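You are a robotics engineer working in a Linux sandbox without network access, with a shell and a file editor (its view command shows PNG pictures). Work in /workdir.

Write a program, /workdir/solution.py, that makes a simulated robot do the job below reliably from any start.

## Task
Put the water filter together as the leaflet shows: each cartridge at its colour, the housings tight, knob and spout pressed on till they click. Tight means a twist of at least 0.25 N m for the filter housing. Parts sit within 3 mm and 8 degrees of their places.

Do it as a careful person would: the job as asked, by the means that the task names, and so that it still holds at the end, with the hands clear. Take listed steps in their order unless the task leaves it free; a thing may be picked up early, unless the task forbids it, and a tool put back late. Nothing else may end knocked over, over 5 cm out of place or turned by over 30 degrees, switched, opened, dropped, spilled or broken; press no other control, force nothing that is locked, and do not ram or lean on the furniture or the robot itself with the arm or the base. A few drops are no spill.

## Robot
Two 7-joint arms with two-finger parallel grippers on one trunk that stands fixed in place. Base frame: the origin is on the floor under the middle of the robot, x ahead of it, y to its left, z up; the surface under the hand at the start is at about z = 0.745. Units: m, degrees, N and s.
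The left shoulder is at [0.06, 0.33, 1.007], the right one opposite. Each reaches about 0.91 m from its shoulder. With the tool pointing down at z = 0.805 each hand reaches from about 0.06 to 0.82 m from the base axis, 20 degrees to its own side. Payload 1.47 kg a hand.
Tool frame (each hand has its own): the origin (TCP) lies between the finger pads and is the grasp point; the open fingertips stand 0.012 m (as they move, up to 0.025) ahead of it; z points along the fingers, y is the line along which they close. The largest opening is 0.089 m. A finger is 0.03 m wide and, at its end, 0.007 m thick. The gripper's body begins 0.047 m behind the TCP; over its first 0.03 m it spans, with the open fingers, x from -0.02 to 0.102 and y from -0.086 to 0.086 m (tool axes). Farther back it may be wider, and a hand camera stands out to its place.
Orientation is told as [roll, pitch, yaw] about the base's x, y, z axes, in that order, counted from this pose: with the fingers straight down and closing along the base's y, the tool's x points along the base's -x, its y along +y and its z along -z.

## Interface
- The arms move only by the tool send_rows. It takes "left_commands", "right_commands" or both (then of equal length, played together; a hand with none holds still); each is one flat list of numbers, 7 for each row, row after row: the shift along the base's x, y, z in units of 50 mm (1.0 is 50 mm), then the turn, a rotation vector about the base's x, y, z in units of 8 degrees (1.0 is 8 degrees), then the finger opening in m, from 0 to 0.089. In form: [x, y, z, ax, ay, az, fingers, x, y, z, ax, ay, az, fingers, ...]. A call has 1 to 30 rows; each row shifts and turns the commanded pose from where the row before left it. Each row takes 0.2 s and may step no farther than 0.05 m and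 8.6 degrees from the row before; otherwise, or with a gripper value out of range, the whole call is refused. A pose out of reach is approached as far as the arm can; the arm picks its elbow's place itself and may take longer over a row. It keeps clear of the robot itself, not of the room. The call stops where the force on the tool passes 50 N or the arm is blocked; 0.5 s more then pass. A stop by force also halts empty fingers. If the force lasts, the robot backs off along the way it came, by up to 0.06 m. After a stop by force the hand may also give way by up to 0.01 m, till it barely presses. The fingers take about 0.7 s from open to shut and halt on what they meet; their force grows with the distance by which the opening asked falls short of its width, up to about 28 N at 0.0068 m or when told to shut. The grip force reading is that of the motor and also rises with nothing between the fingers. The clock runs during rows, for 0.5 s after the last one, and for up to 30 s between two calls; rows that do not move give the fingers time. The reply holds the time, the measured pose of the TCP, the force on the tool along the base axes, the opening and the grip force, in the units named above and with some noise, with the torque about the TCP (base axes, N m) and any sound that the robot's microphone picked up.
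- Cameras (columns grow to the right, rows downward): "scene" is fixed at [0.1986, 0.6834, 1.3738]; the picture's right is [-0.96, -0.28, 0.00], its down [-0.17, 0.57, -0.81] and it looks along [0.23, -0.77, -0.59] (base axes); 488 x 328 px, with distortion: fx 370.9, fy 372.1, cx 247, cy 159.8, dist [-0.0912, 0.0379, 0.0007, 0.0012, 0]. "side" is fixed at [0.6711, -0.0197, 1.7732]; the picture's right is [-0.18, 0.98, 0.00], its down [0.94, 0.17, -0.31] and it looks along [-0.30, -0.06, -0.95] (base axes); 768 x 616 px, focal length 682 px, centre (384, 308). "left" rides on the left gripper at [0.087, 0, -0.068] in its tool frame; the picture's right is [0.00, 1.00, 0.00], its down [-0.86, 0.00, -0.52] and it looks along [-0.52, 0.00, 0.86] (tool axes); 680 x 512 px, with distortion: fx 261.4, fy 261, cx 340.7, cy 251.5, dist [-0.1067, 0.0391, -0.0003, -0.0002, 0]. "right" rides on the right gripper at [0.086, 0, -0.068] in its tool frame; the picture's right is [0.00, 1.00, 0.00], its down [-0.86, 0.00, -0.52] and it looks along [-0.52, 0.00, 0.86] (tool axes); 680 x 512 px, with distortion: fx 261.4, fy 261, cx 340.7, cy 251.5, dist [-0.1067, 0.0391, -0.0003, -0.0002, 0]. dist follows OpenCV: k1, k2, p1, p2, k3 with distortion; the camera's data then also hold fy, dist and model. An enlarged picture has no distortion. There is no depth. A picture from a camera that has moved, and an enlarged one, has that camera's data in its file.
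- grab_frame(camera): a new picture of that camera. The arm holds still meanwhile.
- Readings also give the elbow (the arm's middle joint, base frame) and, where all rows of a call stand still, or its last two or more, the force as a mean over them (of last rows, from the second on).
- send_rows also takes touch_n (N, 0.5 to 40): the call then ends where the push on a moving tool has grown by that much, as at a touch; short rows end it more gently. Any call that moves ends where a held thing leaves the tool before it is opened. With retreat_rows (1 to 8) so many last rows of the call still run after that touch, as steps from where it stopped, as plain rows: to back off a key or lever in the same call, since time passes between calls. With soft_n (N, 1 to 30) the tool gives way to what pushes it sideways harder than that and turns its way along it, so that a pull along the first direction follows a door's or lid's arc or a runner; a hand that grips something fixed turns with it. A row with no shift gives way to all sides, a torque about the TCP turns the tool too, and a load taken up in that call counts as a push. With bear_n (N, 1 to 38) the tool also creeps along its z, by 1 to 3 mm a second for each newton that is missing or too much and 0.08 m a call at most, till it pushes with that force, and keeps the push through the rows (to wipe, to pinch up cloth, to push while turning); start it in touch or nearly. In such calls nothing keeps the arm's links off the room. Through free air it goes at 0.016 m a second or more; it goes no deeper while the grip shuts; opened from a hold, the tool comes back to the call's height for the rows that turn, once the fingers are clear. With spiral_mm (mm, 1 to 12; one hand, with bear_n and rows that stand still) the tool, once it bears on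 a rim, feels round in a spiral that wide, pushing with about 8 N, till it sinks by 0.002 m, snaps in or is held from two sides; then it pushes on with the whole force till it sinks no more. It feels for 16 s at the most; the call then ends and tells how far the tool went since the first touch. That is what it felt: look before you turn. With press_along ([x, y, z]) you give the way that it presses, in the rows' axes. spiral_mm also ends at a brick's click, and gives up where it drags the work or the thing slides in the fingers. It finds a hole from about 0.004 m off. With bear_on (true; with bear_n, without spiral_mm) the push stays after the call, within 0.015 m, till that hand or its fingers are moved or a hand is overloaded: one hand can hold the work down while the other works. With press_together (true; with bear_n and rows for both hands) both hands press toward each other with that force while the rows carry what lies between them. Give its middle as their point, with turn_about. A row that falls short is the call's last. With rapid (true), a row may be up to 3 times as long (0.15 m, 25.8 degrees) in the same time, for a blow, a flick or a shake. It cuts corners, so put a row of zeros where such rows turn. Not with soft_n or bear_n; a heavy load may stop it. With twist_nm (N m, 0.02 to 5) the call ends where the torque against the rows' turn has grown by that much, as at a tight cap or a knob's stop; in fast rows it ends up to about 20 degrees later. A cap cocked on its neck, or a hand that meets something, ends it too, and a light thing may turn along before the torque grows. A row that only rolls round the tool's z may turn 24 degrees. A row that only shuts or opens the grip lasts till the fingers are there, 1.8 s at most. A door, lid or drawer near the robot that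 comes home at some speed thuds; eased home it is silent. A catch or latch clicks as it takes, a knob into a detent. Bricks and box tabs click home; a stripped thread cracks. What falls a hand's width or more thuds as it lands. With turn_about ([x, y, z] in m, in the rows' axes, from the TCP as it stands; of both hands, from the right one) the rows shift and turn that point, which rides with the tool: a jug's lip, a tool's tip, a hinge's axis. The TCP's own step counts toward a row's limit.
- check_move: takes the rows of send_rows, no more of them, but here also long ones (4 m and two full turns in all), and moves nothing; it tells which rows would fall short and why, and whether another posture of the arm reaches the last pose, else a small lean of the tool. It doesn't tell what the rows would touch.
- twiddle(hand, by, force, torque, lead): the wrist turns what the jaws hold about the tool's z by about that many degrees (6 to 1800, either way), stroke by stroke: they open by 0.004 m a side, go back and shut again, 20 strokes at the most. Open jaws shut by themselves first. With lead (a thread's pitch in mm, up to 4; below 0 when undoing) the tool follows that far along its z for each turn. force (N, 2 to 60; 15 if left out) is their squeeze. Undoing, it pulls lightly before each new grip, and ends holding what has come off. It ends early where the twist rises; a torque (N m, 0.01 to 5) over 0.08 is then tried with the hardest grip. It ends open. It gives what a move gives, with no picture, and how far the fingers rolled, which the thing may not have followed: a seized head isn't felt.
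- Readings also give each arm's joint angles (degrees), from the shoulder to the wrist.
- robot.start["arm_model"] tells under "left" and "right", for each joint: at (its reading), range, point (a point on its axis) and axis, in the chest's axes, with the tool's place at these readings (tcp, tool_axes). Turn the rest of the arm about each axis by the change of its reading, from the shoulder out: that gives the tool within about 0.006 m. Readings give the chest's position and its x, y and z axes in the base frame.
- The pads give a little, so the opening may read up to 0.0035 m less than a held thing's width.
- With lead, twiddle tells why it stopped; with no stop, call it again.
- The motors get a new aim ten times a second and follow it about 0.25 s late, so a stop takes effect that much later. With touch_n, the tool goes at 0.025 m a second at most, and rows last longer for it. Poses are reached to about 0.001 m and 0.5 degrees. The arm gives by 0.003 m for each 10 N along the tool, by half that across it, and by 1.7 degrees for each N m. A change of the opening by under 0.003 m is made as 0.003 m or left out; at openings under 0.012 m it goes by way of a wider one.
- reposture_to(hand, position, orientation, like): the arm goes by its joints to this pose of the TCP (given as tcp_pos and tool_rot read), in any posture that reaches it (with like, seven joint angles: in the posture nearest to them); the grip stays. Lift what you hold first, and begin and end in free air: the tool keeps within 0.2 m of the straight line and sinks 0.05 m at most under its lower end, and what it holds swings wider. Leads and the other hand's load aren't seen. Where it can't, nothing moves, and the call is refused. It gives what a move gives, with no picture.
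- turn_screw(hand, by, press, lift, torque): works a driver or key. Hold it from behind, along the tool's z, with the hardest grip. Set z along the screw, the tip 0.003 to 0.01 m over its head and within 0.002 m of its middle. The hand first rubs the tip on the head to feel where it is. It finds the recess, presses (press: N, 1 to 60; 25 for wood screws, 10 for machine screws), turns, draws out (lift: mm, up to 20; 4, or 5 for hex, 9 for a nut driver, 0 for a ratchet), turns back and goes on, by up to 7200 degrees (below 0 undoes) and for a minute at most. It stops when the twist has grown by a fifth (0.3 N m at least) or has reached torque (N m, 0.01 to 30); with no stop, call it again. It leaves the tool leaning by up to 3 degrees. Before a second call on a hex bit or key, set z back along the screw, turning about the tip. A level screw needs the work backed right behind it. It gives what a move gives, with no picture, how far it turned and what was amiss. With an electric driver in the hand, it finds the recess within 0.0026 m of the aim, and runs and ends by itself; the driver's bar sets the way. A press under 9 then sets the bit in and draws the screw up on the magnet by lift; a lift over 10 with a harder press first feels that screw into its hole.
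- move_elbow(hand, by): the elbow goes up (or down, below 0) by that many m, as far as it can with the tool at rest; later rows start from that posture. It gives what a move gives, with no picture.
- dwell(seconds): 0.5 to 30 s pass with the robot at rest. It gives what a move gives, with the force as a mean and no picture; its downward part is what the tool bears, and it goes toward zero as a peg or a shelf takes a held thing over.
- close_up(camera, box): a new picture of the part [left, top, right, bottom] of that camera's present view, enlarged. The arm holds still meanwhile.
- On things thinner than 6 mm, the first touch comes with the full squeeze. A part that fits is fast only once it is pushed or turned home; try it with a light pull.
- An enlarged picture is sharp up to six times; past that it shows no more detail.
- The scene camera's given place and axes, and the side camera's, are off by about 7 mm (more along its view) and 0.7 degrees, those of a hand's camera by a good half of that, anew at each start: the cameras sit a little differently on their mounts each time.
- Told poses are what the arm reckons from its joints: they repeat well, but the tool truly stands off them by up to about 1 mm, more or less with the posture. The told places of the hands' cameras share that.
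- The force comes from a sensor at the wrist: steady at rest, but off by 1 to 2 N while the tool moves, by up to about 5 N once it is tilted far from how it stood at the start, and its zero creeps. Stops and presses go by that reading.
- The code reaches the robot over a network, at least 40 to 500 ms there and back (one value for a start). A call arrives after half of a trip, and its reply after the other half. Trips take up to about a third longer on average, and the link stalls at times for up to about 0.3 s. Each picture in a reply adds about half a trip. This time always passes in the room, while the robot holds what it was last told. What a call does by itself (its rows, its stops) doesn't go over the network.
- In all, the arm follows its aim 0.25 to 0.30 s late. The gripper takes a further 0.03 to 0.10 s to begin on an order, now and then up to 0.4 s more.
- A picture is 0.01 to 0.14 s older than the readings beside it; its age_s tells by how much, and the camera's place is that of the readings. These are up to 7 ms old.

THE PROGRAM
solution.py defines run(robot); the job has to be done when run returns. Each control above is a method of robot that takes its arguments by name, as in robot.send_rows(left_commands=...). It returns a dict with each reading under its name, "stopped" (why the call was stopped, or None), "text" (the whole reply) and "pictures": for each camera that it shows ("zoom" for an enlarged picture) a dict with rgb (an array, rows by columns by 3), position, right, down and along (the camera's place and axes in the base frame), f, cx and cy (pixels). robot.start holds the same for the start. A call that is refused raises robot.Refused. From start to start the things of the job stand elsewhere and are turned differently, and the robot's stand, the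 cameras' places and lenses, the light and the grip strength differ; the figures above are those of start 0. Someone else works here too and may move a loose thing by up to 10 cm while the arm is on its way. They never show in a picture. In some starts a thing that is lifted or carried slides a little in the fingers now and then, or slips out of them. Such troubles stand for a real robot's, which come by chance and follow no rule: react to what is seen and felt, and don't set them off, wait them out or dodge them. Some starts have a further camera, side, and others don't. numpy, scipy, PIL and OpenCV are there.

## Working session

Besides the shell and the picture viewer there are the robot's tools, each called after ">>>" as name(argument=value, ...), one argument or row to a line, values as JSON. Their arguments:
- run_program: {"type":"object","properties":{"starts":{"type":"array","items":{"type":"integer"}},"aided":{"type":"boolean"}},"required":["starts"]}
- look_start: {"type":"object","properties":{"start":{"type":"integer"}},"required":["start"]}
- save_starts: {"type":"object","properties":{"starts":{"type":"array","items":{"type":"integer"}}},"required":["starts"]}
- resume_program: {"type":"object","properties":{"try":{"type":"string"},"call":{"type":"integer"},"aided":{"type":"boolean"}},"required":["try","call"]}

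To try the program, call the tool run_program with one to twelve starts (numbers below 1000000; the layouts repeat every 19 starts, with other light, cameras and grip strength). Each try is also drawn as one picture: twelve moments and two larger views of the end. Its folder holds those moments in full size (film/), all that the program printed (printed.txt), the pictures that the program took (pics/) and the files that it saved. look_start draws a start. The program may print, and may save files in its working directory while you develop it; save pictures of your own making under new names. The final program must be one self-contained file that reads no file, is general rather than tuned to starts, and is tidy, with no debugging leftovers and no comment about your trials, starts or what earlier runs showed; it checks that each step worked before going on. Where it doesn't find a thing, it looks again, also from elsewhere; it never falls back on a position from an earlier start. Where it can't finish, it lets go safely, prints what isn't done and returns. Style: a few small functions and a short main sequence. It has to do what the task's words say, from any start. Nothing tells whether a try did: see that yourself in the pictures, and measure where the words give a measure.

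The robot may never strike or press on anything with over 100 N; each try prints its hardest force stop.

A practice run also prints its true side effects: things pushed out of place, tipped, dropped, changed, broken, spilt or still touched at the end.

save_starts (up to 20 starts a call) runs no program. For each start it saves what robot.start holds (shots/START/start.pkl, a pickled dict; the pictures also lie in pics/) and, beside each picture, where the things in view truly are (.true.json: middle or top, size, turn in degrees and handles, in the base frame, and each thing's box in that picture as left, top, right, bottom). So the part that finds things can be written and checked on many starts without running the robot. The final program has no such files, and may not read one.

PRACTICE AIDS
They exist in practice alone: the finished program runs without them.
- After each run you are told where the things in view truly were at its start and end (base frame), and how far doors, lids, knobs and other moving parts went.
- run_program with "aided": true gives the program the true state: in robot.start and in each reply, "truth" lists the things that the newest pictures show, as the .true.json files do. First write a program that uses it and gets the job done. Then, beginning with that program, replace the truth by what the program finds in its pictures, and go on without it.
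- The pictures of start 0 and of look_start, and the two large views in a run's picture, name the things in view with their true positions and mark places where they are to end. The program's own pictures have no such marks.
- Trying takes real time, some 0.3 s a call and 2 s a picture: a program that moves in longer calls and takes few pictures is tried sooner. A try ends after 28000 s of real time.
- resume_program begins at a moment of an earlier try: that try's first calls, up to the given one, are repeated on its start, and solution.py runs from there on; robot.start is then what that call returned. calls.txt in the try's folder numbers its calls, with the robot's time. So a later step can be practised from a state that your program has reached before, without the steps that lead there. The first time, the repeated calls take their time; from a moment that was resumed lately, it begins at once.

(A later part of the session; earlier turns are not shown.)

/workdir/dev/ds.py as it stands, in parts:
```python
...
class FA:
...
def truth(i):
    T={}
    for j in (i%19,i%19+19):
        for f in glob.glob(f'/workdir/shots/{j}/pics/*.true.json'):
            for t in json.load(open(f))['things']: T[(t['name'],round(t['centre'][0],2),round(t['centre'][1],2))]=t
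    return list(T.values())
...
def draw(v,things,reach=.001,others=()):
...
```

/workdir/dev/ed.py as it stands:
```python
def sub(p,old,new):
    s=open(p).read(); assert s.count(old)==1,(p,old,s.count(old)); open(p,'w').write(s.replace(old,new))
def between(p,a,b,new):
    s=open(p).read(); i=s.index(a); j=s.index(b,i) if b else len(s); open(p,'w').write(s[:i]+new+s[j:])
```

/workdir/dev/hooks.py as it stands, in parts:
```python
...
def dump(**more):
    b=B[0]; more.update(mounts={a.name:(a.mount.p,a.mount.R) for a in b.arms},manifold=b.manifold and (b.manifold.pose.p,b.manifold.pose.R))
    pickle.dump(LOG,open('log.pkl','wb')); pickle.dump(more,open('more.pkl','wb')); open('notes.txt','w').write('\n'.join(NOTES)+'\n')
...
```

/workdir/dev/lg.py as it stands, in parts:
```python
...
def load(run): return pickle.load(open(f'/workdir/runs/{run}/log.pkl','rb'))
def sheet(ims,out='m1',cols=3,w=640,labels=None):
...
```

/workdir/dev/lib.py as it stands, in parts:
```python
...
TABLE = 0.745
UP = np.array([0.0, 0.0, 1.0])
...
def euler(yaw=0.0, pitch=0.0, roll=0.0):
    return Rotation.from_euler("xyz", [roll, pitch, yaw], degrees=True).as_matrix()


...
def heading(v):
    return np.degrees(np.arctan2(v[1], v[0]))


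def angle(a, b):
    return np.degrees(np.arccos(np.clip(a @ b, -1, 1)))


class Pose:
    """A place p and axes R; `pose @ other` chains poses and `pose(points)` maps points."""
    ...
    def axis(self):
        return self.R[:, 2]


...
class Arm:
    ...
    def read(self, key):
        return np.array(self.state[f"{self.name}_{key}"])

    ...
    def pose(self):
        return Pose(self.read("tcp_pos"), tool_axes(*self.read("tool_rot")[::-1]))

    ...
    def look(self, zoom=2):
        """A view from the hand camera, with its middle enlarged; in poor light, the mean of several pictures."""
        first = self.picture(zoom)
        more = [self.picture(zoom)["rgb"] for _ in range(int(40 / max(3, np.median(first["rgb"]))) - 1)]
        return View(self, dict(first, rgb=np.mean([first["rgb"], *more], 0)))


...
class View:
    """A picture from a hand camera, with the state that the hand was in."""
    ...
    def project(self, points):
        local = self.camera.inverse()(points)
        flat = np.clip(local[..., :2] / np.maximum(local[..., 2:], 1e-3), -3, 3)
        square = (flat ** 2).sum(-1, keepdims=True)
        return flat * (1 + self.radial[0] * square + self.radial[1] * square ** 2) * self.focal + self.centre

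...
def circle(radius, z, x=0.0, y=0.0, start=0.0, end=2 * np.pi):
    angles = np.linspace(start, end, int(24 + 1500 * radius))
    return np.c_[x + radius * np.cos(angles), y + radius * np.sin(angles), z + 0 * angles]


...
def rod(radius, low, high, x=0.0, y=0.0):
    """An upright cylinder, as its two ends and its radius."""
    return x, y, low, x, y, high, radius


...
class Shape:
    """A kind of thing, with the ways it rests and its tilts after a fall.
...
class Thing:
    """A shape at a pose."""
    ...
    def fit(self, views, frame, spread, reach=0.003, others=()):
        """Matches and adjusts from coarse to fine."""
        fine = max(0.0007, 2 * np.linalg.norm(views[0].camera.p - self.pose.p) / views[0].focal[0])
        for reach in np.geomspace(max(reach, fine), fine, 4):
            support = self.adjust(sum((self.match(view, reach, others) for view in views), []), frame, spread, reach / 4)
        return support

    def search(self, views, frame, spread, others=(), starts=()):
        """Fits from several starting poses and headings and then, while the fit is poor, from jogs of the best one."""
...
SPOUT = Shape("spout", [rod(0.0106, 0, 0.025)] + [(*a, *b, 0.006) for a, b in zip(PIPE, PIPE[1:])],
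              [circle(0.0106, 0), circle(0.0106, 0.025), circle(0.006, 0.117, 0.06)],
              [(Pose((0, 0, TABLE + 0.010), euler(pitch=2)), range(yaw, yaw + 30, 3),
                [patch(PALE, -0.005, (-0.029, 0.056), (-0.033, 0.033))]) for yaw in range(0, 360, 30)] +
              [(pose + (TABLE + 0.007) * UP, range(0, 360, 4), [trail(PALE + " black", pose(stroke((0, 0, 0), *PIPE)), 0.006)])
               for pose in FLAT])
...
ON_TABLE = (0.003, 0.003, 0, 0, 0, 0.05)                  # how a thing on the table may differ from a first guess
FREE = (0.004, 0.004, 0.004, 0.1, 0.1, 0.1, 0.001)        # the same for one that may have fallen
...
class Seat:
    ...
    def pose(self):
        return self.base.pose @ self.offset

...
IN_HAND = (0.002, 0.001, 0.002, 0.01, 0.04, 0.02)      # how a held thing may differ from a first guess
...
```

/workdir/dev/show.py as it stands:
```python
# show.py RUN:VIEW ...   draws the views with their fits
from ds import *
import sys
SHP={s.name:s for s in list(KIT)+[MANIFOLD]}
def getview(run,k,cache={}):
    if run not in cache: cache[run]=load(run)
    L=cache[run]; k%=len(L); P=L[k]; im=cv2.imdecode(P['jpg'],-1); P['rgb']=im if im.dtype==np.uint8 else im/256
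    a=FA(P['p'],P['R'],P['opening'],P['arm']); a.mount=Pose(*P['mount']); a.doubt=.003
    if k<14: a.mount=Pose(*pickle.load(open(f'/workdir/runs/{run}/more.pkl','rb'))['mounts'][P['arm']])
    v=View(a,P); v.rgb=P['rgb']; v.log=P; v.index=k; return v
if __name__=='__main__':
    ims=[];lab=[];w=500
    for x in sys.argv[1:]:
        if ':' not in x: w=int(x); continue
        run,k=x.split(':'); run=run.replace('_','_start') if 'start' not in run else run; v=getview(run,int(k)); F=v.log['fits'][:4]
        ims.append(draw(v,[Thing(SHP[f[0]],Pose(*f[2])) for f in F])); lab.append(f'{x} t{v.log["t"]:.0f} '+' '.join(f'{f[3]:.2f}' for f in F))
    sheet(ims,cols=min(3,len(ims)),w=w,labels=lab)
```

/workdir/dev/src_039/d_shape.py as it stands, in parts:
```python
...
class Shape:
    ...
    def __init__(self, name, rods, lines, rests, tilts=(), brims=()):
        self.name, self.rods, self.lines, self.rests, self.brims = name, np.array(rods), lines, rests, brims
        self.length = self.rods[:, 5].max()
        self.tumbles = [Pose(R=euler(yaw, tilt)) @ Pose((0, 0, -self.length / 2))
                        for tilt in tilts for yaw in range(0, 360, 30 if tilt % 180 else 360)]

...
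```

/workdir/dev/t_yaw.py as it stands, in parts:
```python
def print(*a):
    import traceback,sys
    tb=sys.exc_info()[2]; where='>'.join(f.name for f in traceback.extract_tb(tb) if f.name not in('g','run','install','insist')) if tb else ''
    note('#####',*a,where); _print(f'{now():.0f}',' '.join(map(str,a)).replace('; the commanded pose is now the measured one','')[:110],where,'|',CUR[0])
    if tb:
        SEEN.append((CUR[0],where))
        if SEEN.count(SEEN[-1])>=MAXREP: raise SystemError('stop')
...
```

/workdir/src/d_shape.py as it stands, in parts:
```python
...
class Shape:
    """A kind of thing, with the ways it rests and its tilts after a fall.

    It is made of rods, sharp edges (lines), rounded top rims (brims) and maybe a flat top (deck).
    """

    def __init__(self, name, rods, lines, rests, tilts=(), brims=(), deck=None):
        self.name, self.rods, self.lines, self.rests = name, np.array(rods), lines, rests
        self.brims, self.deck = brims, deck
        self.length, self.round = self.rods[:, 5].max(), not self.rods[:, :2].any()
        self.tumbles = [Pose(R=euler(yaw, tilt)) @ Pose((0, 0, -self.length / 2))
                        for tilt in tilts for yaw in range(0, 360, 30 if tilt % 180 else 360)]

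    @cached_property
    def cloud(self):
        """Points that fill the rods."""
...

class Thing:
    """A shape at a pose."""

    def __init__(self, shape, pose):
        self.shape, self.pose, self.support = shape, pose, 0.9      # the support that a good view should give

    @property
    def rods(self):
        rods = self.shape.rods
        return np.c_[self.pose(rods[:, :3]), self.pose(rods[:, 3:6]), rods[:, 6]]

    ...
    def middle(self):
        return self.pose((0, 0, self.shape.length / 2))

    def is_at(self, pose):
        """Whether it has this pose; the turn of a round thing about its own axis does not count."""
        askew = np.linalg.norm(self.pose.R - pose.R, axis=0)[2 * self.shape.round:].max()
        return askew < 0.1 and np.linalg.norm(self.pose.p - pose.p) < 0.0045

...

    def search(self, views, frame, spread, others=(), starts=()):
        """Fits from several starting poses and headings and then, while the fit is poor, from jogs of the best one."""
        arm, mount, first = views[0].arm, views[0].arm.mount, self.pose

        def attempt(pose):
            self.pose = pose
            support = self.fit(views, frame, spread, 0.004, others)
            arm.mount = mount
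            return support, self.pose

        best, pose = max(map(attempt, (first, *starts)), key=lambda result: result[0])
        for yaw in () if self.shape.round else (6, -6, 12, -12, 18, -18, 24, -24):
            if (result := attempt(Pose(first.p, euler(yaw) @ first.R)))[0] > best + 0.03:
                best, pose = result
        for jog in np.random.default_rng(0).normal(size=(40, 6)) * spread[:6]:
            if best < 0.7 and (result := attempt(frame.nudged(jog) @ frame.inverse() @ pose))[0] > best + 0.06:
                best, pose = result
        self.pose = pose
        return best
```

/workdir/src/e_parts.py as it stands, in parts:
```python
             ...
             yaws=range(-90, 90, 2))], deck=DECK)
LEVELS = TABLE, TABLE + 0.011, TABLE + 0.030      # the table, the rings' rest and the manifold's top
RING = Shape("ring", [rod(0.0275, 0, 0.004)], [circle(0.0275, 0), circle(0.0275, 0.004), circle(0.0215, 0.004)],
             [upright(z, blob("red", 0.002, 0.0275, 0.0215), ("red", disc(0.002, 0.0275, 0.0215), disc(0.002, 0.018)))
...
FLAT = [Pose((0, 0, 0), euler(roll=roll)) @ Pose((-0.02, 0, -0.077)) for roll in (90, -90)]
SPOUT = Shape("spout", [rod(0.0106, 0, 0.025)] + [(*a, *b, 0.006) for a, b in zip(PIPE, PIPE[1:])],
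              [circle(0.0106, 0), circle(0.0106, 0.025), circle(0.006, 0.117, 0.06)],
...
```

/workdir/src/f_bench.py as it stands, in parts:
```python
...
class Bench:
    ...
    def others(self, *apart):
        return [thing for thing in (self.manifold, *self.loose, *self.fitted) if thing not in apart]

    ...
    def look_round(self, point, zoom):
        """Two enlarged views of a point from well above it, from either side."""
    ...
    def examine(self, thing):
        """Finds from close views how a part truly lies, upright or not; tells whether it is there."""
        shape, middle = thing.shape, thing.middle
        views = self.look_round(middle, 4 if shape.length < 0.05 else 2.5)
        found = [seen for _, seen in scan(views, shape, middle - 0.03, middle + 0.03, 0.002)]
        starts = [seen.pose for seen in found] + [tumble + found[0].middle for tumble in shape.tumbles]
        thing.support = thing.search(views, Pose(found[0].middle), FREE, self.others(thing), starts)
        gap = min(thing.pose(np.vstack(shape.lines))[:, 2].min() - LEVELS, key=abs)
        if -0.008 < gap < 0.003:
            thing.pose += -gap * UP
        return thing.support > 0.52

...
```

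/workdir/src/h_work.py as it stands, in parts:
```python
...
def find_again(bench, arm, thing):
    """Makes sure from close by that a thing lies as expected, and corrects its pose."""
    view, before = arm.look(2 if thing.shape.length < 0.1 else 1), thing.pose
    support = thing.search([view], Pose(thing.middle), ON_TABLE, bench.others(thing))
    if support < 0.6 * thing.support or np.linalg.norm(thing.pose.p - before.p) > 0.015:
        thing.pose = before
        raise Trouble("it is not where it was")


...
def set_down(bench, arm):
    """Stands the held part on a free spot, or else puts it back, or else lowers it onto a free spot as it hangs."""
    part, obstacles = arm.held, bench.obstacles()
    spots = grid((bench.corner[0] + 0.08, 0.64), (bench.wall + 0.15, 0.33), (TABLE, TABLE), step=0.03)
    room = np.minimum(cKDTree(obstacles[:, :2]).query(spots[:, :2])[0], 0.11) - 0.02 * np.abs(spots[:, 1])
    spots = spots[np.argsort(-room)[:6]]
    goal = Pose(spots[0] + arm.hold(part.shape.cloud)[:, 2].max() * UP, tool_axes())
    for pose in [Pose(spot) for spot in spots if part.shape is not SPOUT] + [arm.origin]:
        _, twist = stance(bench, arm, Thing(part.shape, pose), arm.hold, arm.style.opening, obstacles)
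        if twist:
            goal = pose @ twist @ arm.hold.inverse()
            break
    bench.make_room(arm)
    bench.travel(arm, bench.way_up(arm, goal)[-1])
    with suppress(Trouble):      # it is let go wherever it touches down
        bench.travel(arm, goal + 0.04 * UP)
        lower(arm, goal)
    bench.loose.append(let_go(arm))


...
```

View /workdir/view/m1.png

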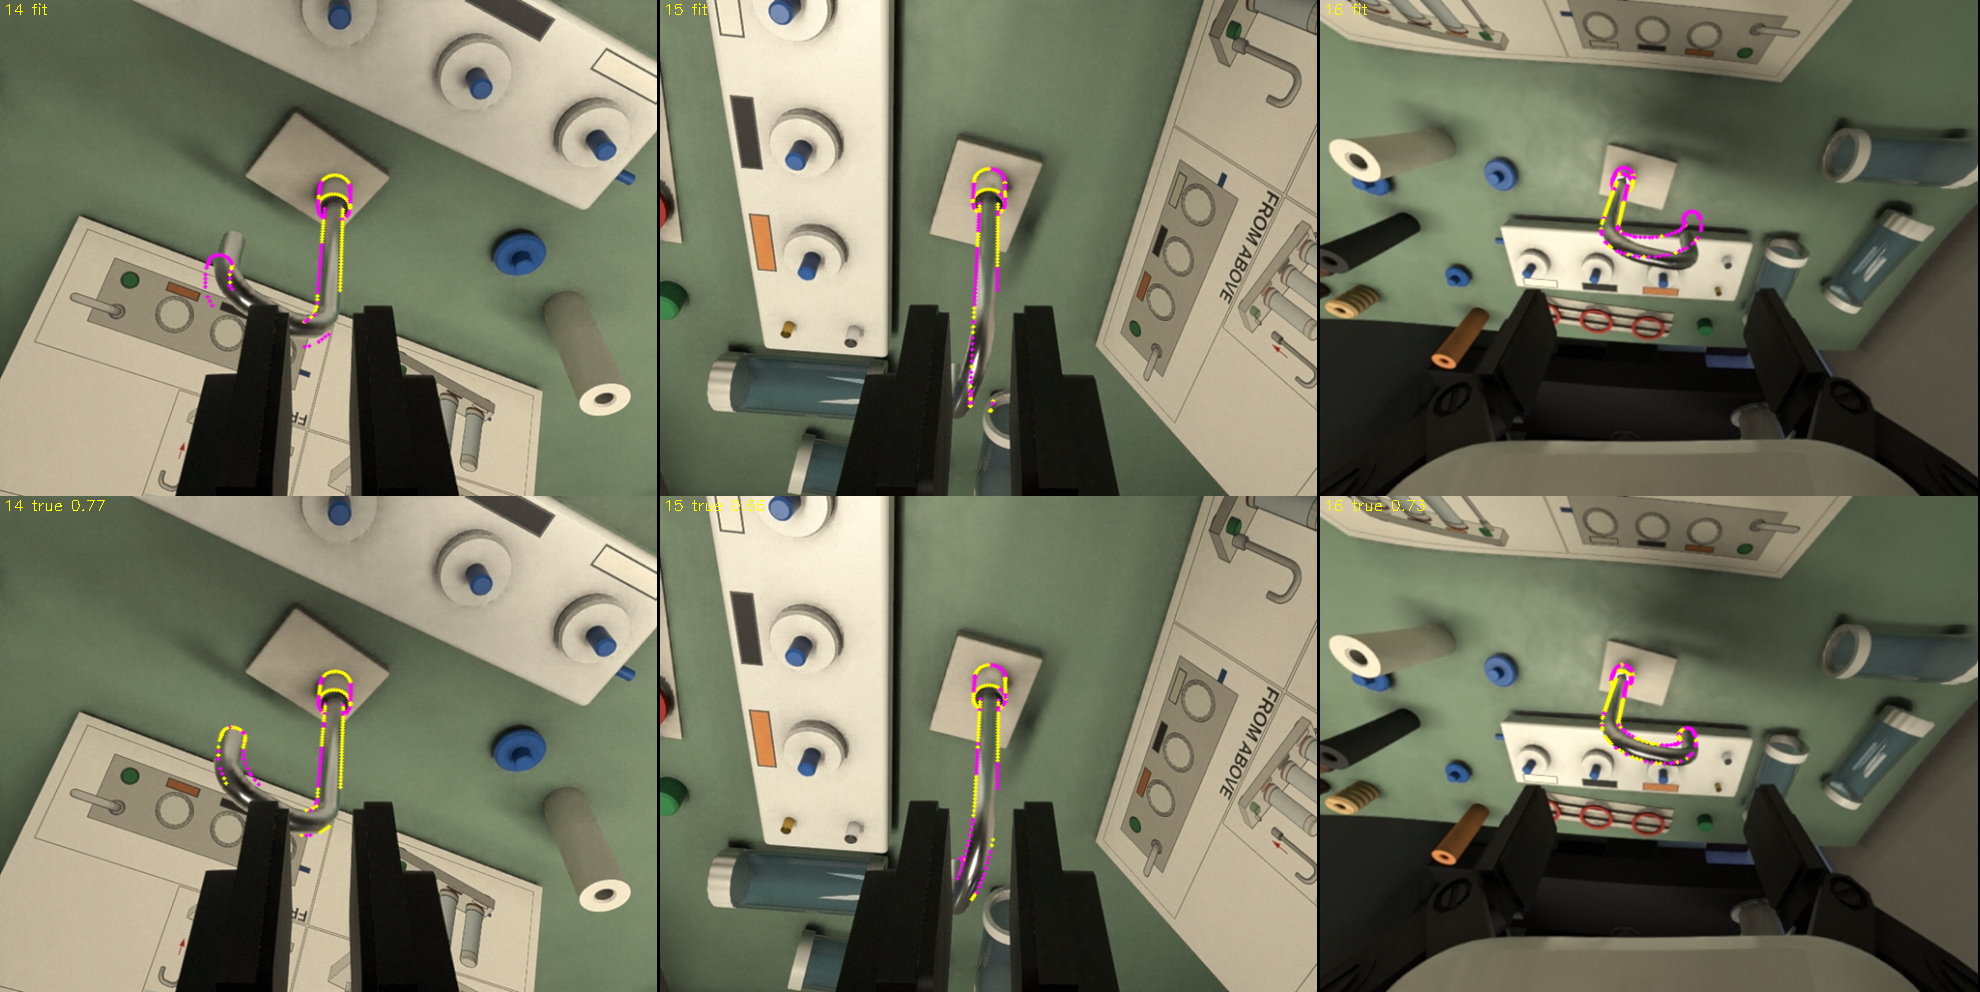

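```bash
cd /workdir/dev; cat > t_spy.py <<'E'
from show import *
import re,sys
from multiprocessing import Pool
# collect spout views
def collect():
    out=[]
    for d in sorted(glob.glob('/workdir/runs/0[2-4]*')):
        run=d.split('/')[-1]
        try: notes=open(d+'/notes.txt').read().split('\n')
        except: continue
        if int(run[:3])<28: continue
        st=int(run.split('start')[1]); T=[t for t in truth(st) if 'swan' in t['name']]
        first=True
        for l in notes:
            m=re.search(r'fit (\w+) v(\d+) spout',l)
            if m: out.append((run,m[1],int(m[2]),T[0]['yaw_deg'] if 'yaw_deg' in T[0] else T[0]))
    return out
if __name__=='__main__':
    C=collect(); print(len(C)); print(C[0]); 
    from collections import Counter; print(Counter(c[1] for c in C))
E
python t_spy.py
```

```text
201
('028_start16', 'line_up', 65, {'name': 'swan spout', 'centre': [0.741, -0.173, 0.835], 'size': [0.077, 0.021, 0.158], 'yaw': -65.0, 'tilt': 2, 'foot_top_z': [0.755, 0.916], 'box': [159, 385, 177, 407]})
Counter({'examine': 133, 'line_up': 25, 'find_again': 23, 'check_seated': 18, 'hand_over': 2})
```

```bash
cd /workdir/dev; cat > t_spy2.py <<'E'
from t_spy import *
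from collections import defaultdict
C=collect(); D=[]; runs=defaultdict(list)
for c in C: runs[c[0]].append(c)
for run,cs in runs.items():
    L=load(run); n=0; row=[]
    for _,who,k,T in cs:
        f=[f for f in L[k]['fits'] if f[0]=='spout'][0]; P=Pose(*f[2]); y=heading(P.R[:,0])
        foot=np.array(T['centre'][:2])-.03*euler(T['yaw'])[:2,0]
        if who in('examine','find_again'):
            if np.linalg.norm(P.p[:2]-foot)>.012 or angle(P.axis,UP)>10: continue
            n+=who=='examine'
            if who=='examine' and n>2: continue
            ty=T['yaw']; row.append(f'{who[0]}{(y-ty+180)%360-180:+.0f}/{f[3]:.2f}')
        elif who=='hand_over': continue
        else: ty=y; row.append(f'{who[0]}{y+90:+.0f}/{f[3]:.2f}')
        D.append(dict(run=run,who=who,views=[L[j] for j in ((k,k+1) if who=='examine' else (k,))],pose=(P.p,euler(ty-y)@P.R),yaw=ty))
    print(run,*row)
pickle.dump(D,open('/tmp/spouts.pkl','wb')); print(len(D))
E
python t_spy2.py
```

```text
028_start16 l+1/0.80 c-1/0.75 c+0/0.64
028_start2 l-0/0.71 l+0/0.73 l+1/0.29 l-0/0.43 c+1/0.25
028_start39 l+1/0.80 c+1/0.77 c+0/0.75
028_start56 l+3/0.79 c+0/0.68 c-1/0.69
029_start13 e-0/0.73 e-0/0.75 f-3/0.64 l-3/0.75 l-0/0.79 c-0/0.68
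029_start47 e-2/0.64 e-2/0.57
029_start52 e-2/0.76 e+0/0.71 f-0/0.65 l-3/0.75 c-2/0.68
029_start8 e-0/0.69 e-1/0.67 f-1/0.68
032_start13 e-0/0.76 e+0/0.75 f-3/0.65 l+3/0.85 l+1/0.85 c+0/0.71
032_start2 e+22/0.75 e+18/0.75
032_start47 e-2/0.67 e-2/0.69
036_start39 e+0/0.69 e-0/0.69
036_start47 e-2/0.68
037_start39 e-0/0.68
037_start47 e-3/0.69
038_start10 e-0/0.77 e-0/0.76 f-1/0.76 f-1/0.77
038_start39 e+1/0.66 e-0/0.70 f-1/0.72 l+1/0.82 l+0/0.80 c-0/0.75 c+0/0.82
038_start47 e-3/0.64 e-2/0.63
038_start5 e-2/0.77 e-1/0.79 f+0/0.68 l-1/0.77 c-1/0.75
040_start13 e-1/0.71 f-2/0.67 l+2/0.87 l-11/0.89 c-12/0.70 l+1/0.87 l+0/0.87 c+0/0.78
040_start39 e-11/0.71 f-1/0.70 l+1/0.84 l-12/0.81 l-12/0.82 c-11/0.74 l+1/0.80 l+0/0.82 l+0/0.84 c-0/0.72 c+0/0.81
040_start65 e+15/0.66 f+17/0.63
84
```

```bash
cd /workdir/dev; cat > t_spy3.py <<'E'
from show import *
import sys,lib
from multiprocessing import Pool
D=pickle.load(open('/tmp/spouts.pkl','rb'))
def mk(item):
    V=[];a=None
    for P in item['views']:
        P=dict(P); im=cv2.imdecode(P['jpg'],-1); P['rgb']=im if im.dtype==np.uint8 else im/256
        a=a or FA(P['p'],P['R'],P['opening'],P['arm']); a.pose=Pose(P['p'],P['R']); a.w=P['opening']; a.mount=Pose(*P['mount']); a.doubt=.003
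        v=View(a,P); v.rgb=P['rgb']; V.append(v)
    return V
_o=Shape.outline
def variant(name):
    def outline(eye):
        p,t=_o(SPOUT,eye); i=np.arange(len(p))
        stem=(p[:,0]<.012)&(p[:,2]>.026)&(p[:,2]<.124); collar=p[:,2]<.026; far=p[:,0]>.03
        n=np.ones(len(p),int)
        if name=='B': n[stem]=i[stem]%3==0; n[collar]=i[collar]%2==0
        if name=='C': n[far]=3
        if name=='D': n[stem]=i[stem]%3==0; n[collar]=i[collar]%2==0; n[far]=2
        return np.repeat(p,n,0),np.repeat(t,n,0)
    SPOUT.outline=outline
def one(a):
    name,i=a; variant(name); it=D[i]; V=mk(it); P=Pose(*it['pose']); R=[]; m=V[0].arm.mount
    for y in range(-24,25,6):
        t=Thing(SPOUT,Pose(P.p,euler(y)@P.R))
        fr,sp=dict(examine=(Pose(t.middle),FREE),find_again=(Pose(t.middle),ON_TABLE),line_up=(V[0].tool,IN_HAND),check_seated=(P,ON_TABLE))[it['who']]
        s=t.fit(V,fr,sp,.004); V[0].arm.mount=m; R.append(((heading(t.pose.R[:,0])-it['yaw']+180)%360-180,s))
    good=max([s for e,s in R if abs(e)<4]+[0]); bad=max([s for e,s in R if abs(e)>6]+[0])
    return good,bad
if __name__=='__main__':
    for name in sys.argv[1:]:
        with Pool(2) as p: R=np.array(p.map(one,[(name,i) for i in range(len(D))]))
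        for who in('examine','find_again','line_up','check_seated'):
            k=[i for i,d in enumerate(D) if d['who']==who and d['run']!='028_start2']; m=np.sort(R[k,0]-R[k,1])
            print(name,who[:7],'good min/med',R[k,0].min().round(2),np.median(R[k,0]).round(2),'margins',m[:7].round(2),'med',np.median(m).round(2))
E
OMP_NUM_THREADS=1 python t_spy3.py A B C D
```

```text
A examine good min/med 0.63 0.69 margins [-0.04 -0.04 -0.03 -0.02 -0.01 -0.   -0.  ] med 0.03
A find_ag good min/med 0.61 0.68 margins [-0.04 -0.01  0.01  0.01  0.04  0.06  0.07] med 0.06
A line_up good min/med 0.75 0.82 margins [-0.04 -0.02 -0.01  0.    0.01  0.01  0.02] med 0.03
A check_s good min/med 0.65 0.72 margins [0.02 0.05 0.07 0.07 0.07 0.08 0.08] med 0.09
B examine good min/med 0.6 0.7 margins [-0.04 -0.04 -0.03 -0.03 -0.02 -0.    0.  ] med 0.07
B find_ag good min/med 0.69 0.74 margins [0.03 0.03 0.07 0.07 0.1  0.12 0.13] med 0.12
B line_up good min/med 0.77 0.85 margins [0.01 0.01 0.01 0.03 0.03 0.05 0.05] med 0.06
B check_s good min/med 0.62 0.7 margins [0.07 0.08 0.09 0.1  0.13 0.13 0.13] med 0.14
C examine good min/med 0.58 0.71 margins [-0.02 -0.01 -0.01 -0.    0.    0.01  0.03] med 0.07
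C find_ag good min/med 0.61 0.74 margins [-0.05 -0.02  0.05  0.07  0.08  0.1   0.11] med 0.1
C line_up good min/med 0.78 0.84 margins [-0.01 -0.    0.    0.02  0.02  0.02  0.03] med 0.04
C check_s good min/med 0.64 0.72 margins [0.09 0.1  0.11 0.11 0.12 0.13 0.14] med 0.16
D examine good min/med 0.59 0.71 margins [-0.02  0.01  0.03  0.03  0.03  0.04  0.04] med 0.09
D find_ag good min/med 0.67 0.76 margins [-0.03  0.03  0.07  0.08  0.11  0.12  0.14] med 0.12
D line_up good min/med 0.75 0.85 margins [-0.    0.02  0.02  0.03  0.03  0.03  0.04] med 0.06
D check_s good min/med 0.59 0.68 margins [0.1  0.11 0.13 0.16 0.17 0.17 0.18] med 0.19
```

```bash
cd /workdir/dev; python - <<'E'
from ed import *
sub('t_spy3.py',"        return np.repeat(p,n,0)","""        if name in'EFG':
            a,k=dict(E=(.012,2),F=(.008,3),G=(.01,2))[name]; n=np.maximum(1,p[:,0]/a).astype(int); return np.repeat(p,n,0)[::k],np.repeat(t,n,0)[::k]
        return np.repeat(p,n,0)""")
sub('t_spy3.py',"'med',np.median(m).round(2))","'med',np.median(m).round(2),[(k[j],D[k[j]]['run']) for j in np.argsort(R[k,0]-R[k,1])[:3]])")
E
OMP_NUM_THREADS=1 python t_spy3.py E F
```

```text
E examine good min/med 0.58 0.72 margins [-0.02  0.01  0.01  0.02  0.02  0.02  0.02] med 0.08 [(37, '032_start2'), (43, '037_start39'), (22, '029_start52')]
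E find_ag good min/med 0.63 0.73 margins [-0.06 -0.01  0.03  0.07  0.07  0.1   0.12] med 0.1 [(64, '040_start13'), (83, '040_start65'), (24, '029_start52')]
E line_up good min/med 0.78 0.86 margins [-0.04 -0.02 -0.02  0.    0.03  0.03  0.03] med 0.07 [(77, '040_start39'), (79, '040_start39'), (8, '028_start39')]
E check_s good min/med 0.64 0.72 margins [0.12 0.14 0.15 0.15 0.15 0.17 0.18] med 0.19 [(1, '028_start16'), (70, '040_start13'), (12, '028_start56')]
F examine good min/med 0.6 0.71 margins [-0.04 -0.02  0.01  0.02  0.02  0.03  0.04] med 0.08 [(37, '032_start2'), (36, '032_start2'), (41, '036_start39')]
F find_ag good min/med 0.6 0.76 margins [-0.06 -0.04  0.03  0.08  0.09  0.1   0.13] med 0.1 [(83, '040_start65'), (64, '040_start13'), (24, '029_start52')]
F line_up good min/med 0.77 0.85 margins [-0.09 -0.02 -0.01  0.01  0.02  0.03  0.05] med 0.05 [(18, '029_start13'), (77, '040_start39'), (8, '028_start39')]
F check_s good min/med 0.6 0.69 margins [0.09 0.12 0.13 0.13 0.13 0.14 0.15] med 0.18 [(35, '032_start13'), (19, '029_start13'), (81, '040_start39')]
```

```bash
cd /workdir/dev; cat > t_spy4.py <<'E'
from t_spy3 import *
variant(sys.argv[1]); ims=[]; lab=[]
for i in map(int,sys.argv[2:]):
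    it=D[i]; V=mk(it); P=Pose(*it['pose']); R=[]; m=V[0].arm.mount
    for y in range(-24,25,6):
        t=Thing(SPOUT,Pose(P.p,euler(y)@P.R))
        fr,sp=dict(examine=(Pose(t.middle),FREE),find_again=(Pose(t.middle),ON_TABLE),line_up=(V[0].tool,IN_HAND),check_seated=(P,ON_TABLE))[it['who']]
        s=t.fit(V,fr,sp,.004); V[0].arm.mount=m; R.append((s,(heading(t.pose.R[:,0])-it['yaw']+180)%360-180,t))
    print(i,it['run'],it['who'],P.p.round(4),[(round(e),round(s,2),round(angle(t.pose.axis,UP))) for s,e,t in R])
    for r in (max([r for r in R if abs(r[1])<4],key=lambda r:r[0]),max([r for r in R if abs(r[1])>6],key=lambda r:r[0])):
        for v in V:
            im=draw(v,[r[2]]); u=v.project(P(SPOUT.cloud)); c=(u.min(0)+u.max(0))/2; h=max(np.ptp(u,axis=0).max()*.62,80)
            im=cv2.warpAffine(im,np.array([[200/h,0,265-c[0]*200/h],[0,200/h,200-c[1]*200/h]]),(530,400)); ims.append(im); lab.append(f'{i} {r[1]:.0f} {r[0]:.2f}')
sheet(ims,cols=4,w=480,labels=lab)
E
python t_spy4.py E 37 64 83 77 18
```

```text
37 032_start2 examine [0.7351 0.0523 0.7569] [(-26, np.float64(0.45), 3), (-24, np.float64(0.48), 2), (-16, np.float64(0.49), 2), (-8, np.float64(0.65), 1), (-1, np.float64(0.69), 2), (-1, np.float64(0.71), 2), (14, np.float64(0.72), 2), (18, np.float64(0.71), 2), (22, np.float64(0.72), 2)]
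64 040_start13 find_again [0.6472 0.025  0.7564] [(-26, np.float64(0.49), 2), (-18, np.float64(0.57), 2), (-15, np.float64(0.55), 2), (-7, np.float64(0.77), 2), (-2, np.float64(0.71), 2), (9, np.float64(0.65), 2), (14, np.float64(0.55), 2), (18, np.float64(0.43), 2), (30, np.float64(0.54), 2)]
83 040_start65 find_again [0.6407 0.0043 0.7563] [(-25, np.float64(0.64), 2), (-19, np.float64(0.52), 2), (-9, np.float64(0.59), 2), (-5, np.float64(0.47), 2), (1, np.float64(0.63), 2), (8, np.float64(0.63), 2), (14, np.float64(0.53), 2), (17, np.float64(0.51), 2), (23, np.float64(0.43), 2)]
77 040_start39 line_up [ 0.5991 -0.0794  0.8081] [(-23, np.float64(0.84), 1), (-21, np.float64(0.77), 2), (-10, np.float64(0.58), 1), (-6, np.float64(0.69), 1), (0, np.float64(0.8), 1), (7, np.float64(0.58), 1), (12, np.float64(0.6), 2), (18, np.float64(0.75), 1), (24, np.float64(0.68), 0)]
18 029_start13 line_up [ 0.5537 -0.0789  0.8108] [(-24, np.float64(0.82), 2), (-18, np.float64(0.71), 2), (-14, np.float64(0.62), 3), (-6, np.float64(0.69), 1), (-1, np.float64(0.86), 2), (6, np.float64(0.59), 2), (12, np.float64(0.59), 1), (17, np.float64(0.62), 1), (23, np.float64(0.46), 1)]
```

View /workdir/view/m1.png

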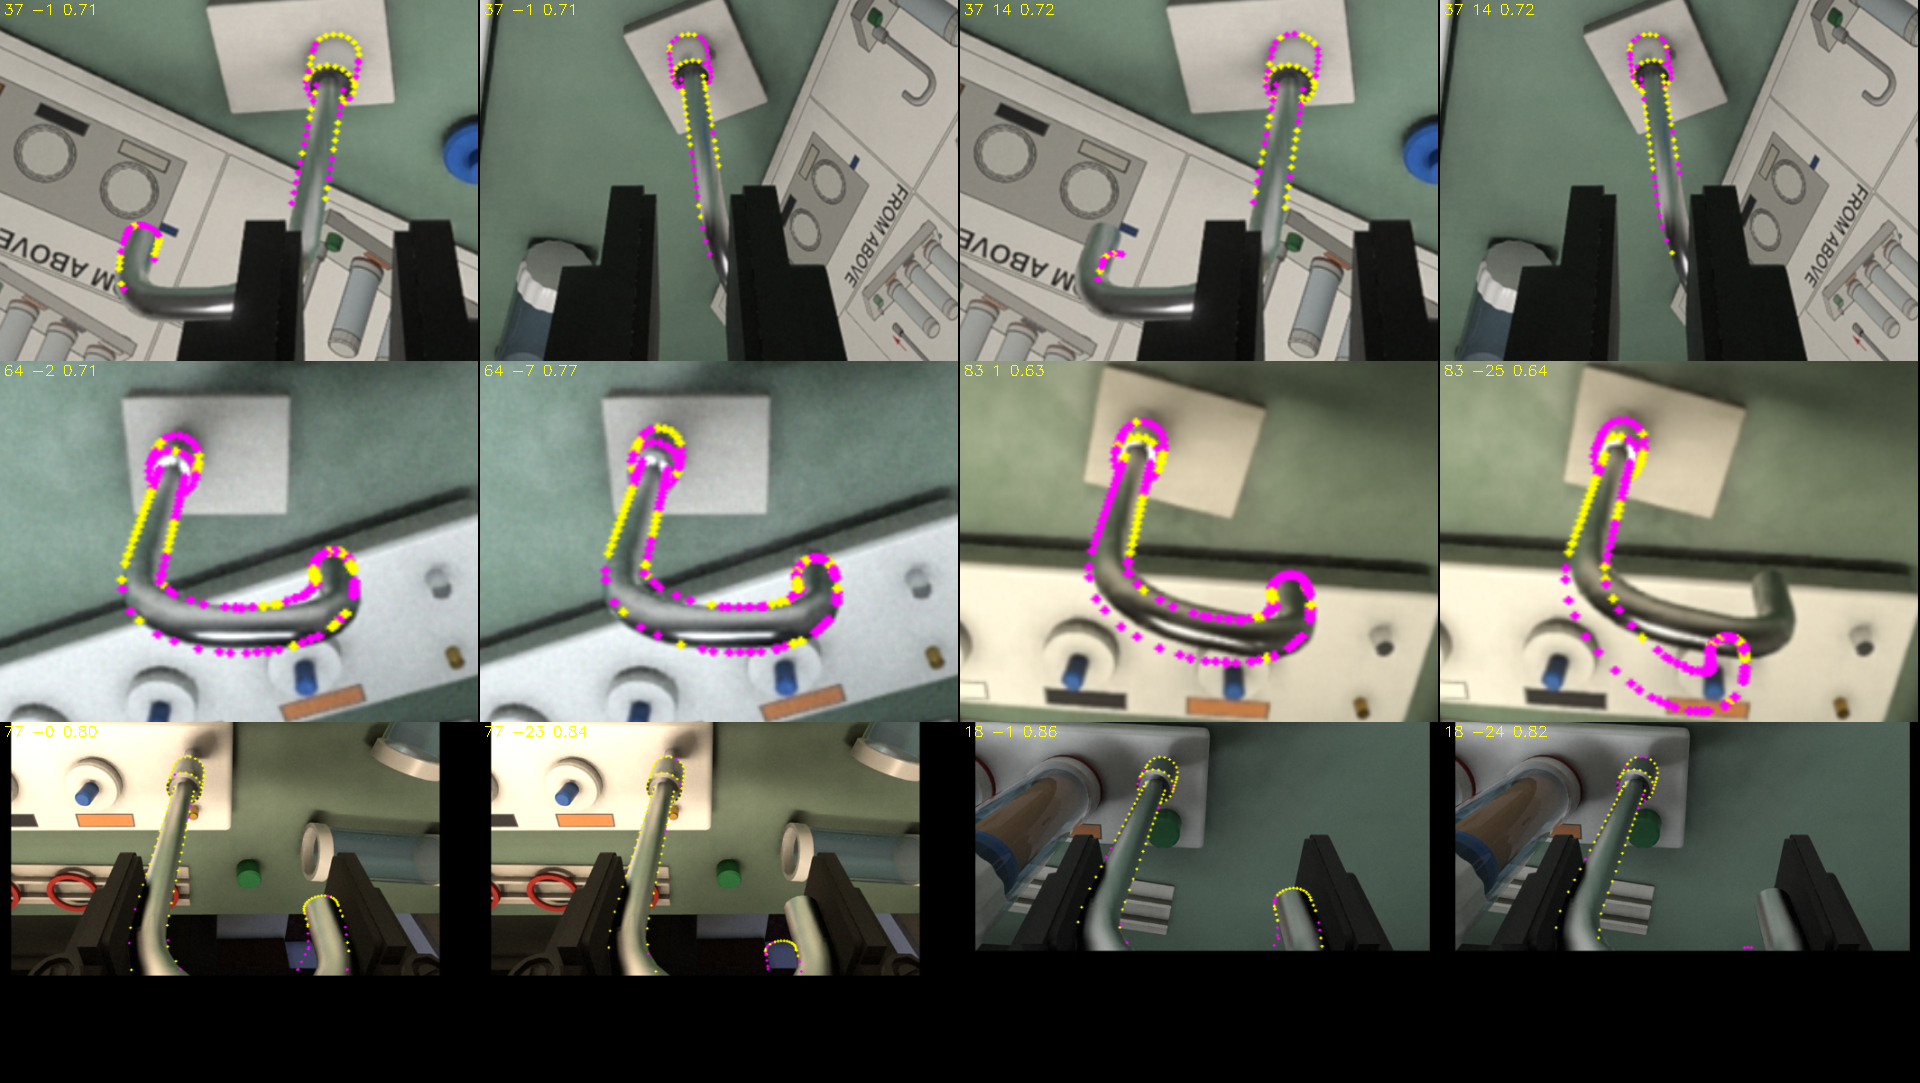

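```bash
cd /workdir/dev; cat > t_spy5.py <<'E'
from t_spy3 import *
from scipy.optimize import least_squares
def shape(h=.124,out=.117,r=.006,rc=.0106,hc=.025,w=.03):
    PIPE=[(0,0,hc)]+[(w-w*np.cos(a),0,h+w*np.sin(a)) for a in np.linspace(0,np.pi,9)]+[(2*w,0,out)]
    return Shape('spout',[rod(rc,0,hc)]+[(*a,*b,r) for a,b in zip(PIPE,PIPE[1:])],[circle(rc,0),circle(rc,hc),circle(r,out,2*w)],[])
I=[i for i,d in enumerate(D) if d['run']!='028_start2' and d['who']!='examine' and i!=83]
VV={i:mk(D[i]) for i in I}
def ev(kw):
    S=shape(**kw); out={}
    for i in I:
        it=D[i]; V=VV[i]; P=Pose(*it['pose'])
        if it['who']=='find_again': P.p[2]=.7554
        t=Thing(S,P); fr,sp=dict(find_again=(Pose(t.middle),ON_TABLE),line_up=(V[0].tool,IN_HAND),check_seated=(P,ON_TABLE))[it['who']]
        s=t.fit(V,fr,sp,.003); out.setdefault(it['who'],[]).append((s,(heading(t.pose.R[:,0])-it['yaw']+180)%360-180))
    return kw,{k[:5]:(np.mean(v,0)[0].round(3).item(),np.abs(np.array(v)[:,1]).mean().round(1).item()) for k,v in out.items()}
K=[{}]+[{k:v} for k,vs in dict(h=(.121,.122,.123,.125),out=(.115,.116,.118,.119),r=(.0054,.0057,.0063),rc=(.010,.0103,.011),hc=(.024,.026),w=(.0295,.0305)).items() for v in vs]
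if len(sys.argv)>1: K=eval(sys.argv[1])
with Pool(2) as p:
    for r in p.imap(ev,K): print(*r)
E
OMP_NUM_THREADS=1 python t_spy5.py
```

```text
{} {'line_': (0.82, 0.1), 'check': (0.727, 0.2), 'find_': (0.694, 0.9)}
{'h': 0.121} {'line_': (0.79, 1.1), 'check': (0.725, 0.9), 'find_': (0.654, 1.0)}
{'h': 0.122} {'line_': (0.814, 1.4), 'check': (0.74, 0.7), 'find_': (0.659, 0.4)}
{'h': 0.123} {'line_': (0.822, 0.8), 'check': (0.743, 0.5), 'find_': (0.69, 0.8)}
{'h': 0.125} {'line_': (0.812, 0.6), 'check': (0.712, 0.2), 'find_': (0.699, 1.0)}
{'out': 0.115} {'line_': (0.824, 1.2), 'check': (0.728, 0.7), 'find_': (0.687, 1.5)}
{'out': 0.116} {'line_': (0.814, 0.8), 'check': (0.731, 0.4), 'find_': (0.684, 1.3)}
{'out': 0.118} {'line_': (0.816, 1.0), 'check': (0.718, 0.5), 'find_': (0.693, 0.7)}
{'out': 0.119} {'line_': (0.795, 1.6), 'check': (0.708, 0.7), 'find_': (0.689, 0.5)}
{'r': 0.0054} {'line_': (0.662, 0.9), 'check': (0.71, 0.6), 'find_': (0.68, 0.7)}
{'r': 0.0057} {'line_': (0.771, 0.3), 'check': (0.726, 0.5), 'find_': (0.694, 0.8)}
{'r': 0.0063} {'line_': (0.662, 0.6), 'check': (0.64, 0.3), 'find_': (0.655, 1.1)}
{'rc': 0.01} {'line_': (0.71, 0.2), 'check': (0.682, 0.5), 'find_': (0.739, 1.1)}
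{'rc': 0.0103} {'line_': (0.763, 0.2), 'check': (0.706, 0.3), 'find_': (0.722, 1.1)}
{'rc': 0.011} {'line_': (0.842, 0.3), 'check': (0.731, 0.5), 'find_': (0.673, 0.8)}
{'hc': 0.024} {'line_': (0.811, 0.4), 'check': (0.723, 0.3), 'find_': (0.691, 0.9)}
{'hc': 0.026} {'line_': (0.813, 0.2), 'check': (0.723, 0.2), 'find_': (0.694, 0.9)}
{'w': 0.0295} {'line_': (0.816, 0.2), 'check': (0.699, 0.3), 'find_': (0.661, 0.9)}
{'w': 0.0305} {'line_': (0.799, 0.3), 'check': (0.662, 0.7), 'find_': (0.677, 1.4)}
```

```bash
cd /workdir; cat > /tmp/e.py <<'E'
import sys; sys.path.insert(0,'dev')
from ed import *
D='src/d_shape.py'; E='src/e_parts.py'; F='src/f_bench.py'; G='src/g_plan.py'; H='src/h_work.py'; I='src/i_main.py'
sub(D,'''    It is made of rods, sharp edges (lines), rounded top rims (brims) and maybe a flat top (deck).
    """
''','''    It is made of rods, sharp edges (lines), rounded top rims (brims) and maybe a flat top (deck).
    """
    round = True                                       # its turn about its own axis does not matter
    levels = TABLE, TABLE + 0.011, TABLE + 0.030       # it may rest on the table, the rings' rest or the manifold
''')
sub(D,"self.length, self.round = self.rods[:, 5].max(), not self.rods[:, :2].any()","self.length = self.rods[:, 5].max()")
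sub(D,'''class Thing:
''','''class Crook(Shape):
    """A shape that reaches out to one side, and has a stand of its own."""
    round = False
    levels = TABLE, TABLE + 0.010, TABLE + 0.030

    def outline(self, eye):
        """The outline with more points the farther out they lie, since those tell the heading."""
        points, tangents = super().outline(eye)
        chosen = np.repeat(np.arange(len(points)), np.maximum(1, points[:, 0] / 0.012).astype(int))[::2]
        return points[chosen], tangents[chosen]


class Thing:
''')
sub(D,'''        """Whether it has this pose; the turn of a round thing about its own axis does not count."""
''','')
between(D,"    def search(self","        for jog in",'''    def search(self, views, frame, spread, others=(), starts=(), swing=12):
        """Fits from several starting poses, then from other headings and, while the fit is poor, from jogs."""
        arm, mount = views[0].arm, views[0].arm.mount

        def attempt(pose):
            self.pose = pose
            support = self.fit(views, frame, spread, 0.004, others)
            arm.mount = mount
            return support, self.pose

        def best_of(poses):
            return max(map(attempt, poses), key=lambda result: result[0])

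        best, pose = best_of((self.pose, *starts))
        if not self.shape.round:
            result = best_of(Pose(pose.p, euler(yaw) @ pose.R) for yaw in range(-swing, swing + 1, 6))
            best, pose = result if result[0] > best + 0.05 else (best, pose)
''')
sub(E,"LEVELS = TABLE, TABLE + 0.011, TABLE + 0.030      # the table, the rings' rest and the manifold's top\n","")
s=open(E).read().replace('LEVELS','Shape.levels').replace('SPOUT = Shape(','SPOUT = Crook('); open(E,'w').write(s)
sub(F,'''        shape, middle = thing.shape, thing.middle
        views = self.look_round(middle, 4 if shape.length < 0.05 else 2.5)
''','''        shape, middle, top = thing.shape, thing.middle, thing.pose(thing.shape.cloud)[:, 2].max()
        views = self.look_round(np.r_[middle[:2], top], 4 if shape.length < 0.05 else 2.5)
''')
sub(F,"self.others(thing), starts)","self.others(thing), starts, swing=180)")
sub(F,"- LEVELS, key=abs)","- shape.levels, key=abs)")
sub(H,"    view, before = arm.look(2 if thing.shape.length < 0.1 else 1), thing.pose\n","    before, span = thing.pose, thing.shape.length * np.hypot(*thing.pose.axis[:2])\n    view = arm.look(2 if span < 0.1 else 1)\n")
sub(H,"[Pose(spot) for spot in spots if part.shape is not SPOUT]","[Pose(spot) for spot in spots if part.shape.round]")
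E
python /tmp/e.py; sh mk.sh t_yaw; grep -n "LEVELS" src/*; cd dev; python - <<'E'
from t_spy3 import *
import time
for i,it in enumerate(D):
    if it['run']=='028_start2' : continue
    V=mk(it); P=Pose(*it['pose']); out=[]
    if it['who']=='find_again': P.p[2]=.7554
    for y in ((0,) if it['who']=='examine' else (0,-10,10)):
        t=Thing(SPOUT,Pose(P.p,euler(y)@P.R))
        fr,sp=dict(examine=(Pose(t.middle),FREE),find_again=(Pose(t.middle),ON_TABLE),line_up=(V[0].tool,IN_HAND),check_seated=(P,ON_TABLE))[it['who']]
        s=t.search(V,fr,sp,swing=180 if it['who']=='examine' else 12); out.append(f"{(heading(t.pose.R[:,0])-it['yaw']+180)%360-180:+.0f}/{s:.2f}")
    print(it['who'][0],*out,end=' | ')
E
```

```text
l -1/0.89 -2/0.87 +2/0.77 | c +0/0.67 +0/0.67 +0/0.67 | c -0/0.65 -0/0.65 -0/0.65 | l -0/0.81 +2/0.86 +2/0.84 | c +0/0.71 +0/0.72 +0/0.71 | c +0/0.71 +1/0.70 +1/0.71 | l -0/0.79 +1/0.77 +1/0.82 | c +1/0.65 +1/0.65 +1/0.65 | c +2/0.70 +2/0.70 +2/0.69 | e -1/0.74 | e -1/0.72 | f -3/0.73 -6/0.74 +2/0.72 | l -0/0.82 -3/0.77 -1/0.82 | l -1/0.86 +0/0.84 -1/0.85 | c +0/0.72 -1/0.68 +0/0.75 | e -2/0.62 | e -2/0.63 | e -0/0.79 | e +0/0.72 | f -1/0.65 -1/0.65 +1/0.63 | l -1/0.88 -3/0.87 +2/0.83 | c +1/0.72 +1/0.72 +1/0.72 | e -0/0.67 | e -0/0.62 | f -1/0.75 -2/0.77 -1/0.74 | e -0/0.75 | e -0/0.77 | f -1/0.71 -6/0.74 -1/0.71 | l +0/0.89 +2/0.92 +0/0.87 | l -0/0.88 +2/0.93 +2/0.95 | c -1/0.68 +1/0.71 +1/0.70 | e -2/0.76 | e -1/0.69 | e -3/0.66 | e -1/0.66 | e -1/0.72 | e -0/0.69 | e -2/0.72 | e -1/0.73 | e -3/0.73 | e -0/0.73 | e -0/0.77 | f -2/0.80 -2/0.80 -2/0.81 | f -2/0.84 -2/0.83 -2/0.84 | e -0/0.68 | e -0/0.70 | f -2/0.77 -2/0.78 -2/0.78 | l -0/0.82 +2/0.86 +2/0.86 | l -0/0.78 -1/0.77 +3/0.83 | c +0/0.76 +0/0.73 -0/0.71 | c +0/0.87 +0/0.87 -0/0.74 | e -3/0.67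 | e -2/0.66 | e -1/0.76 | e -1/0.77 | f +0/0.72 +0/0.73 -0/0.72 | l -1/0.82 -1/0.81 +1/0.82 | c +0/0.73 +0/0.75 +0/0.75 | e -1/0.73 | f -2/0.71 -7/0.71 -2/0.71 | l -0/0.91 -1/0.93 +2/0.92 | l -0/0.90 +2/0.88 +11/0.83 | c +0/0.75 +0/0.76 +0/0.73 | l -0/0.94 +2/0.92 +1/0.93 | l -1/0.92 +2/0.95 +2/0.95 | c +0/0.75 +0/0.76 +0/0.74 | e -0/0.74 | f -1/0.81 -1/0.81 -1/0.81 | l -0/0.85 +2/0.86 +2/0.86 | l -0/0.85 +2/0.90 +2/0.91 | l -0/0.88 +2/0.87 +2/0.88 | c -0/0.78 -0/0.77 +0/0.80 | l -0/0.80 -21/0.81 +1/0.83 | l -0/0.84 -1/0.82 +1/0.84 | l -0/0.82 +2/0.89 +1/0.88 | c -0/0.70 -0/0.71 +0/0.73 | c +0/0.78 +0/0.78 +0/0.78 | e +0/0.58 | f -3/0.69 +4/0.64 +8/0.64 | 
```

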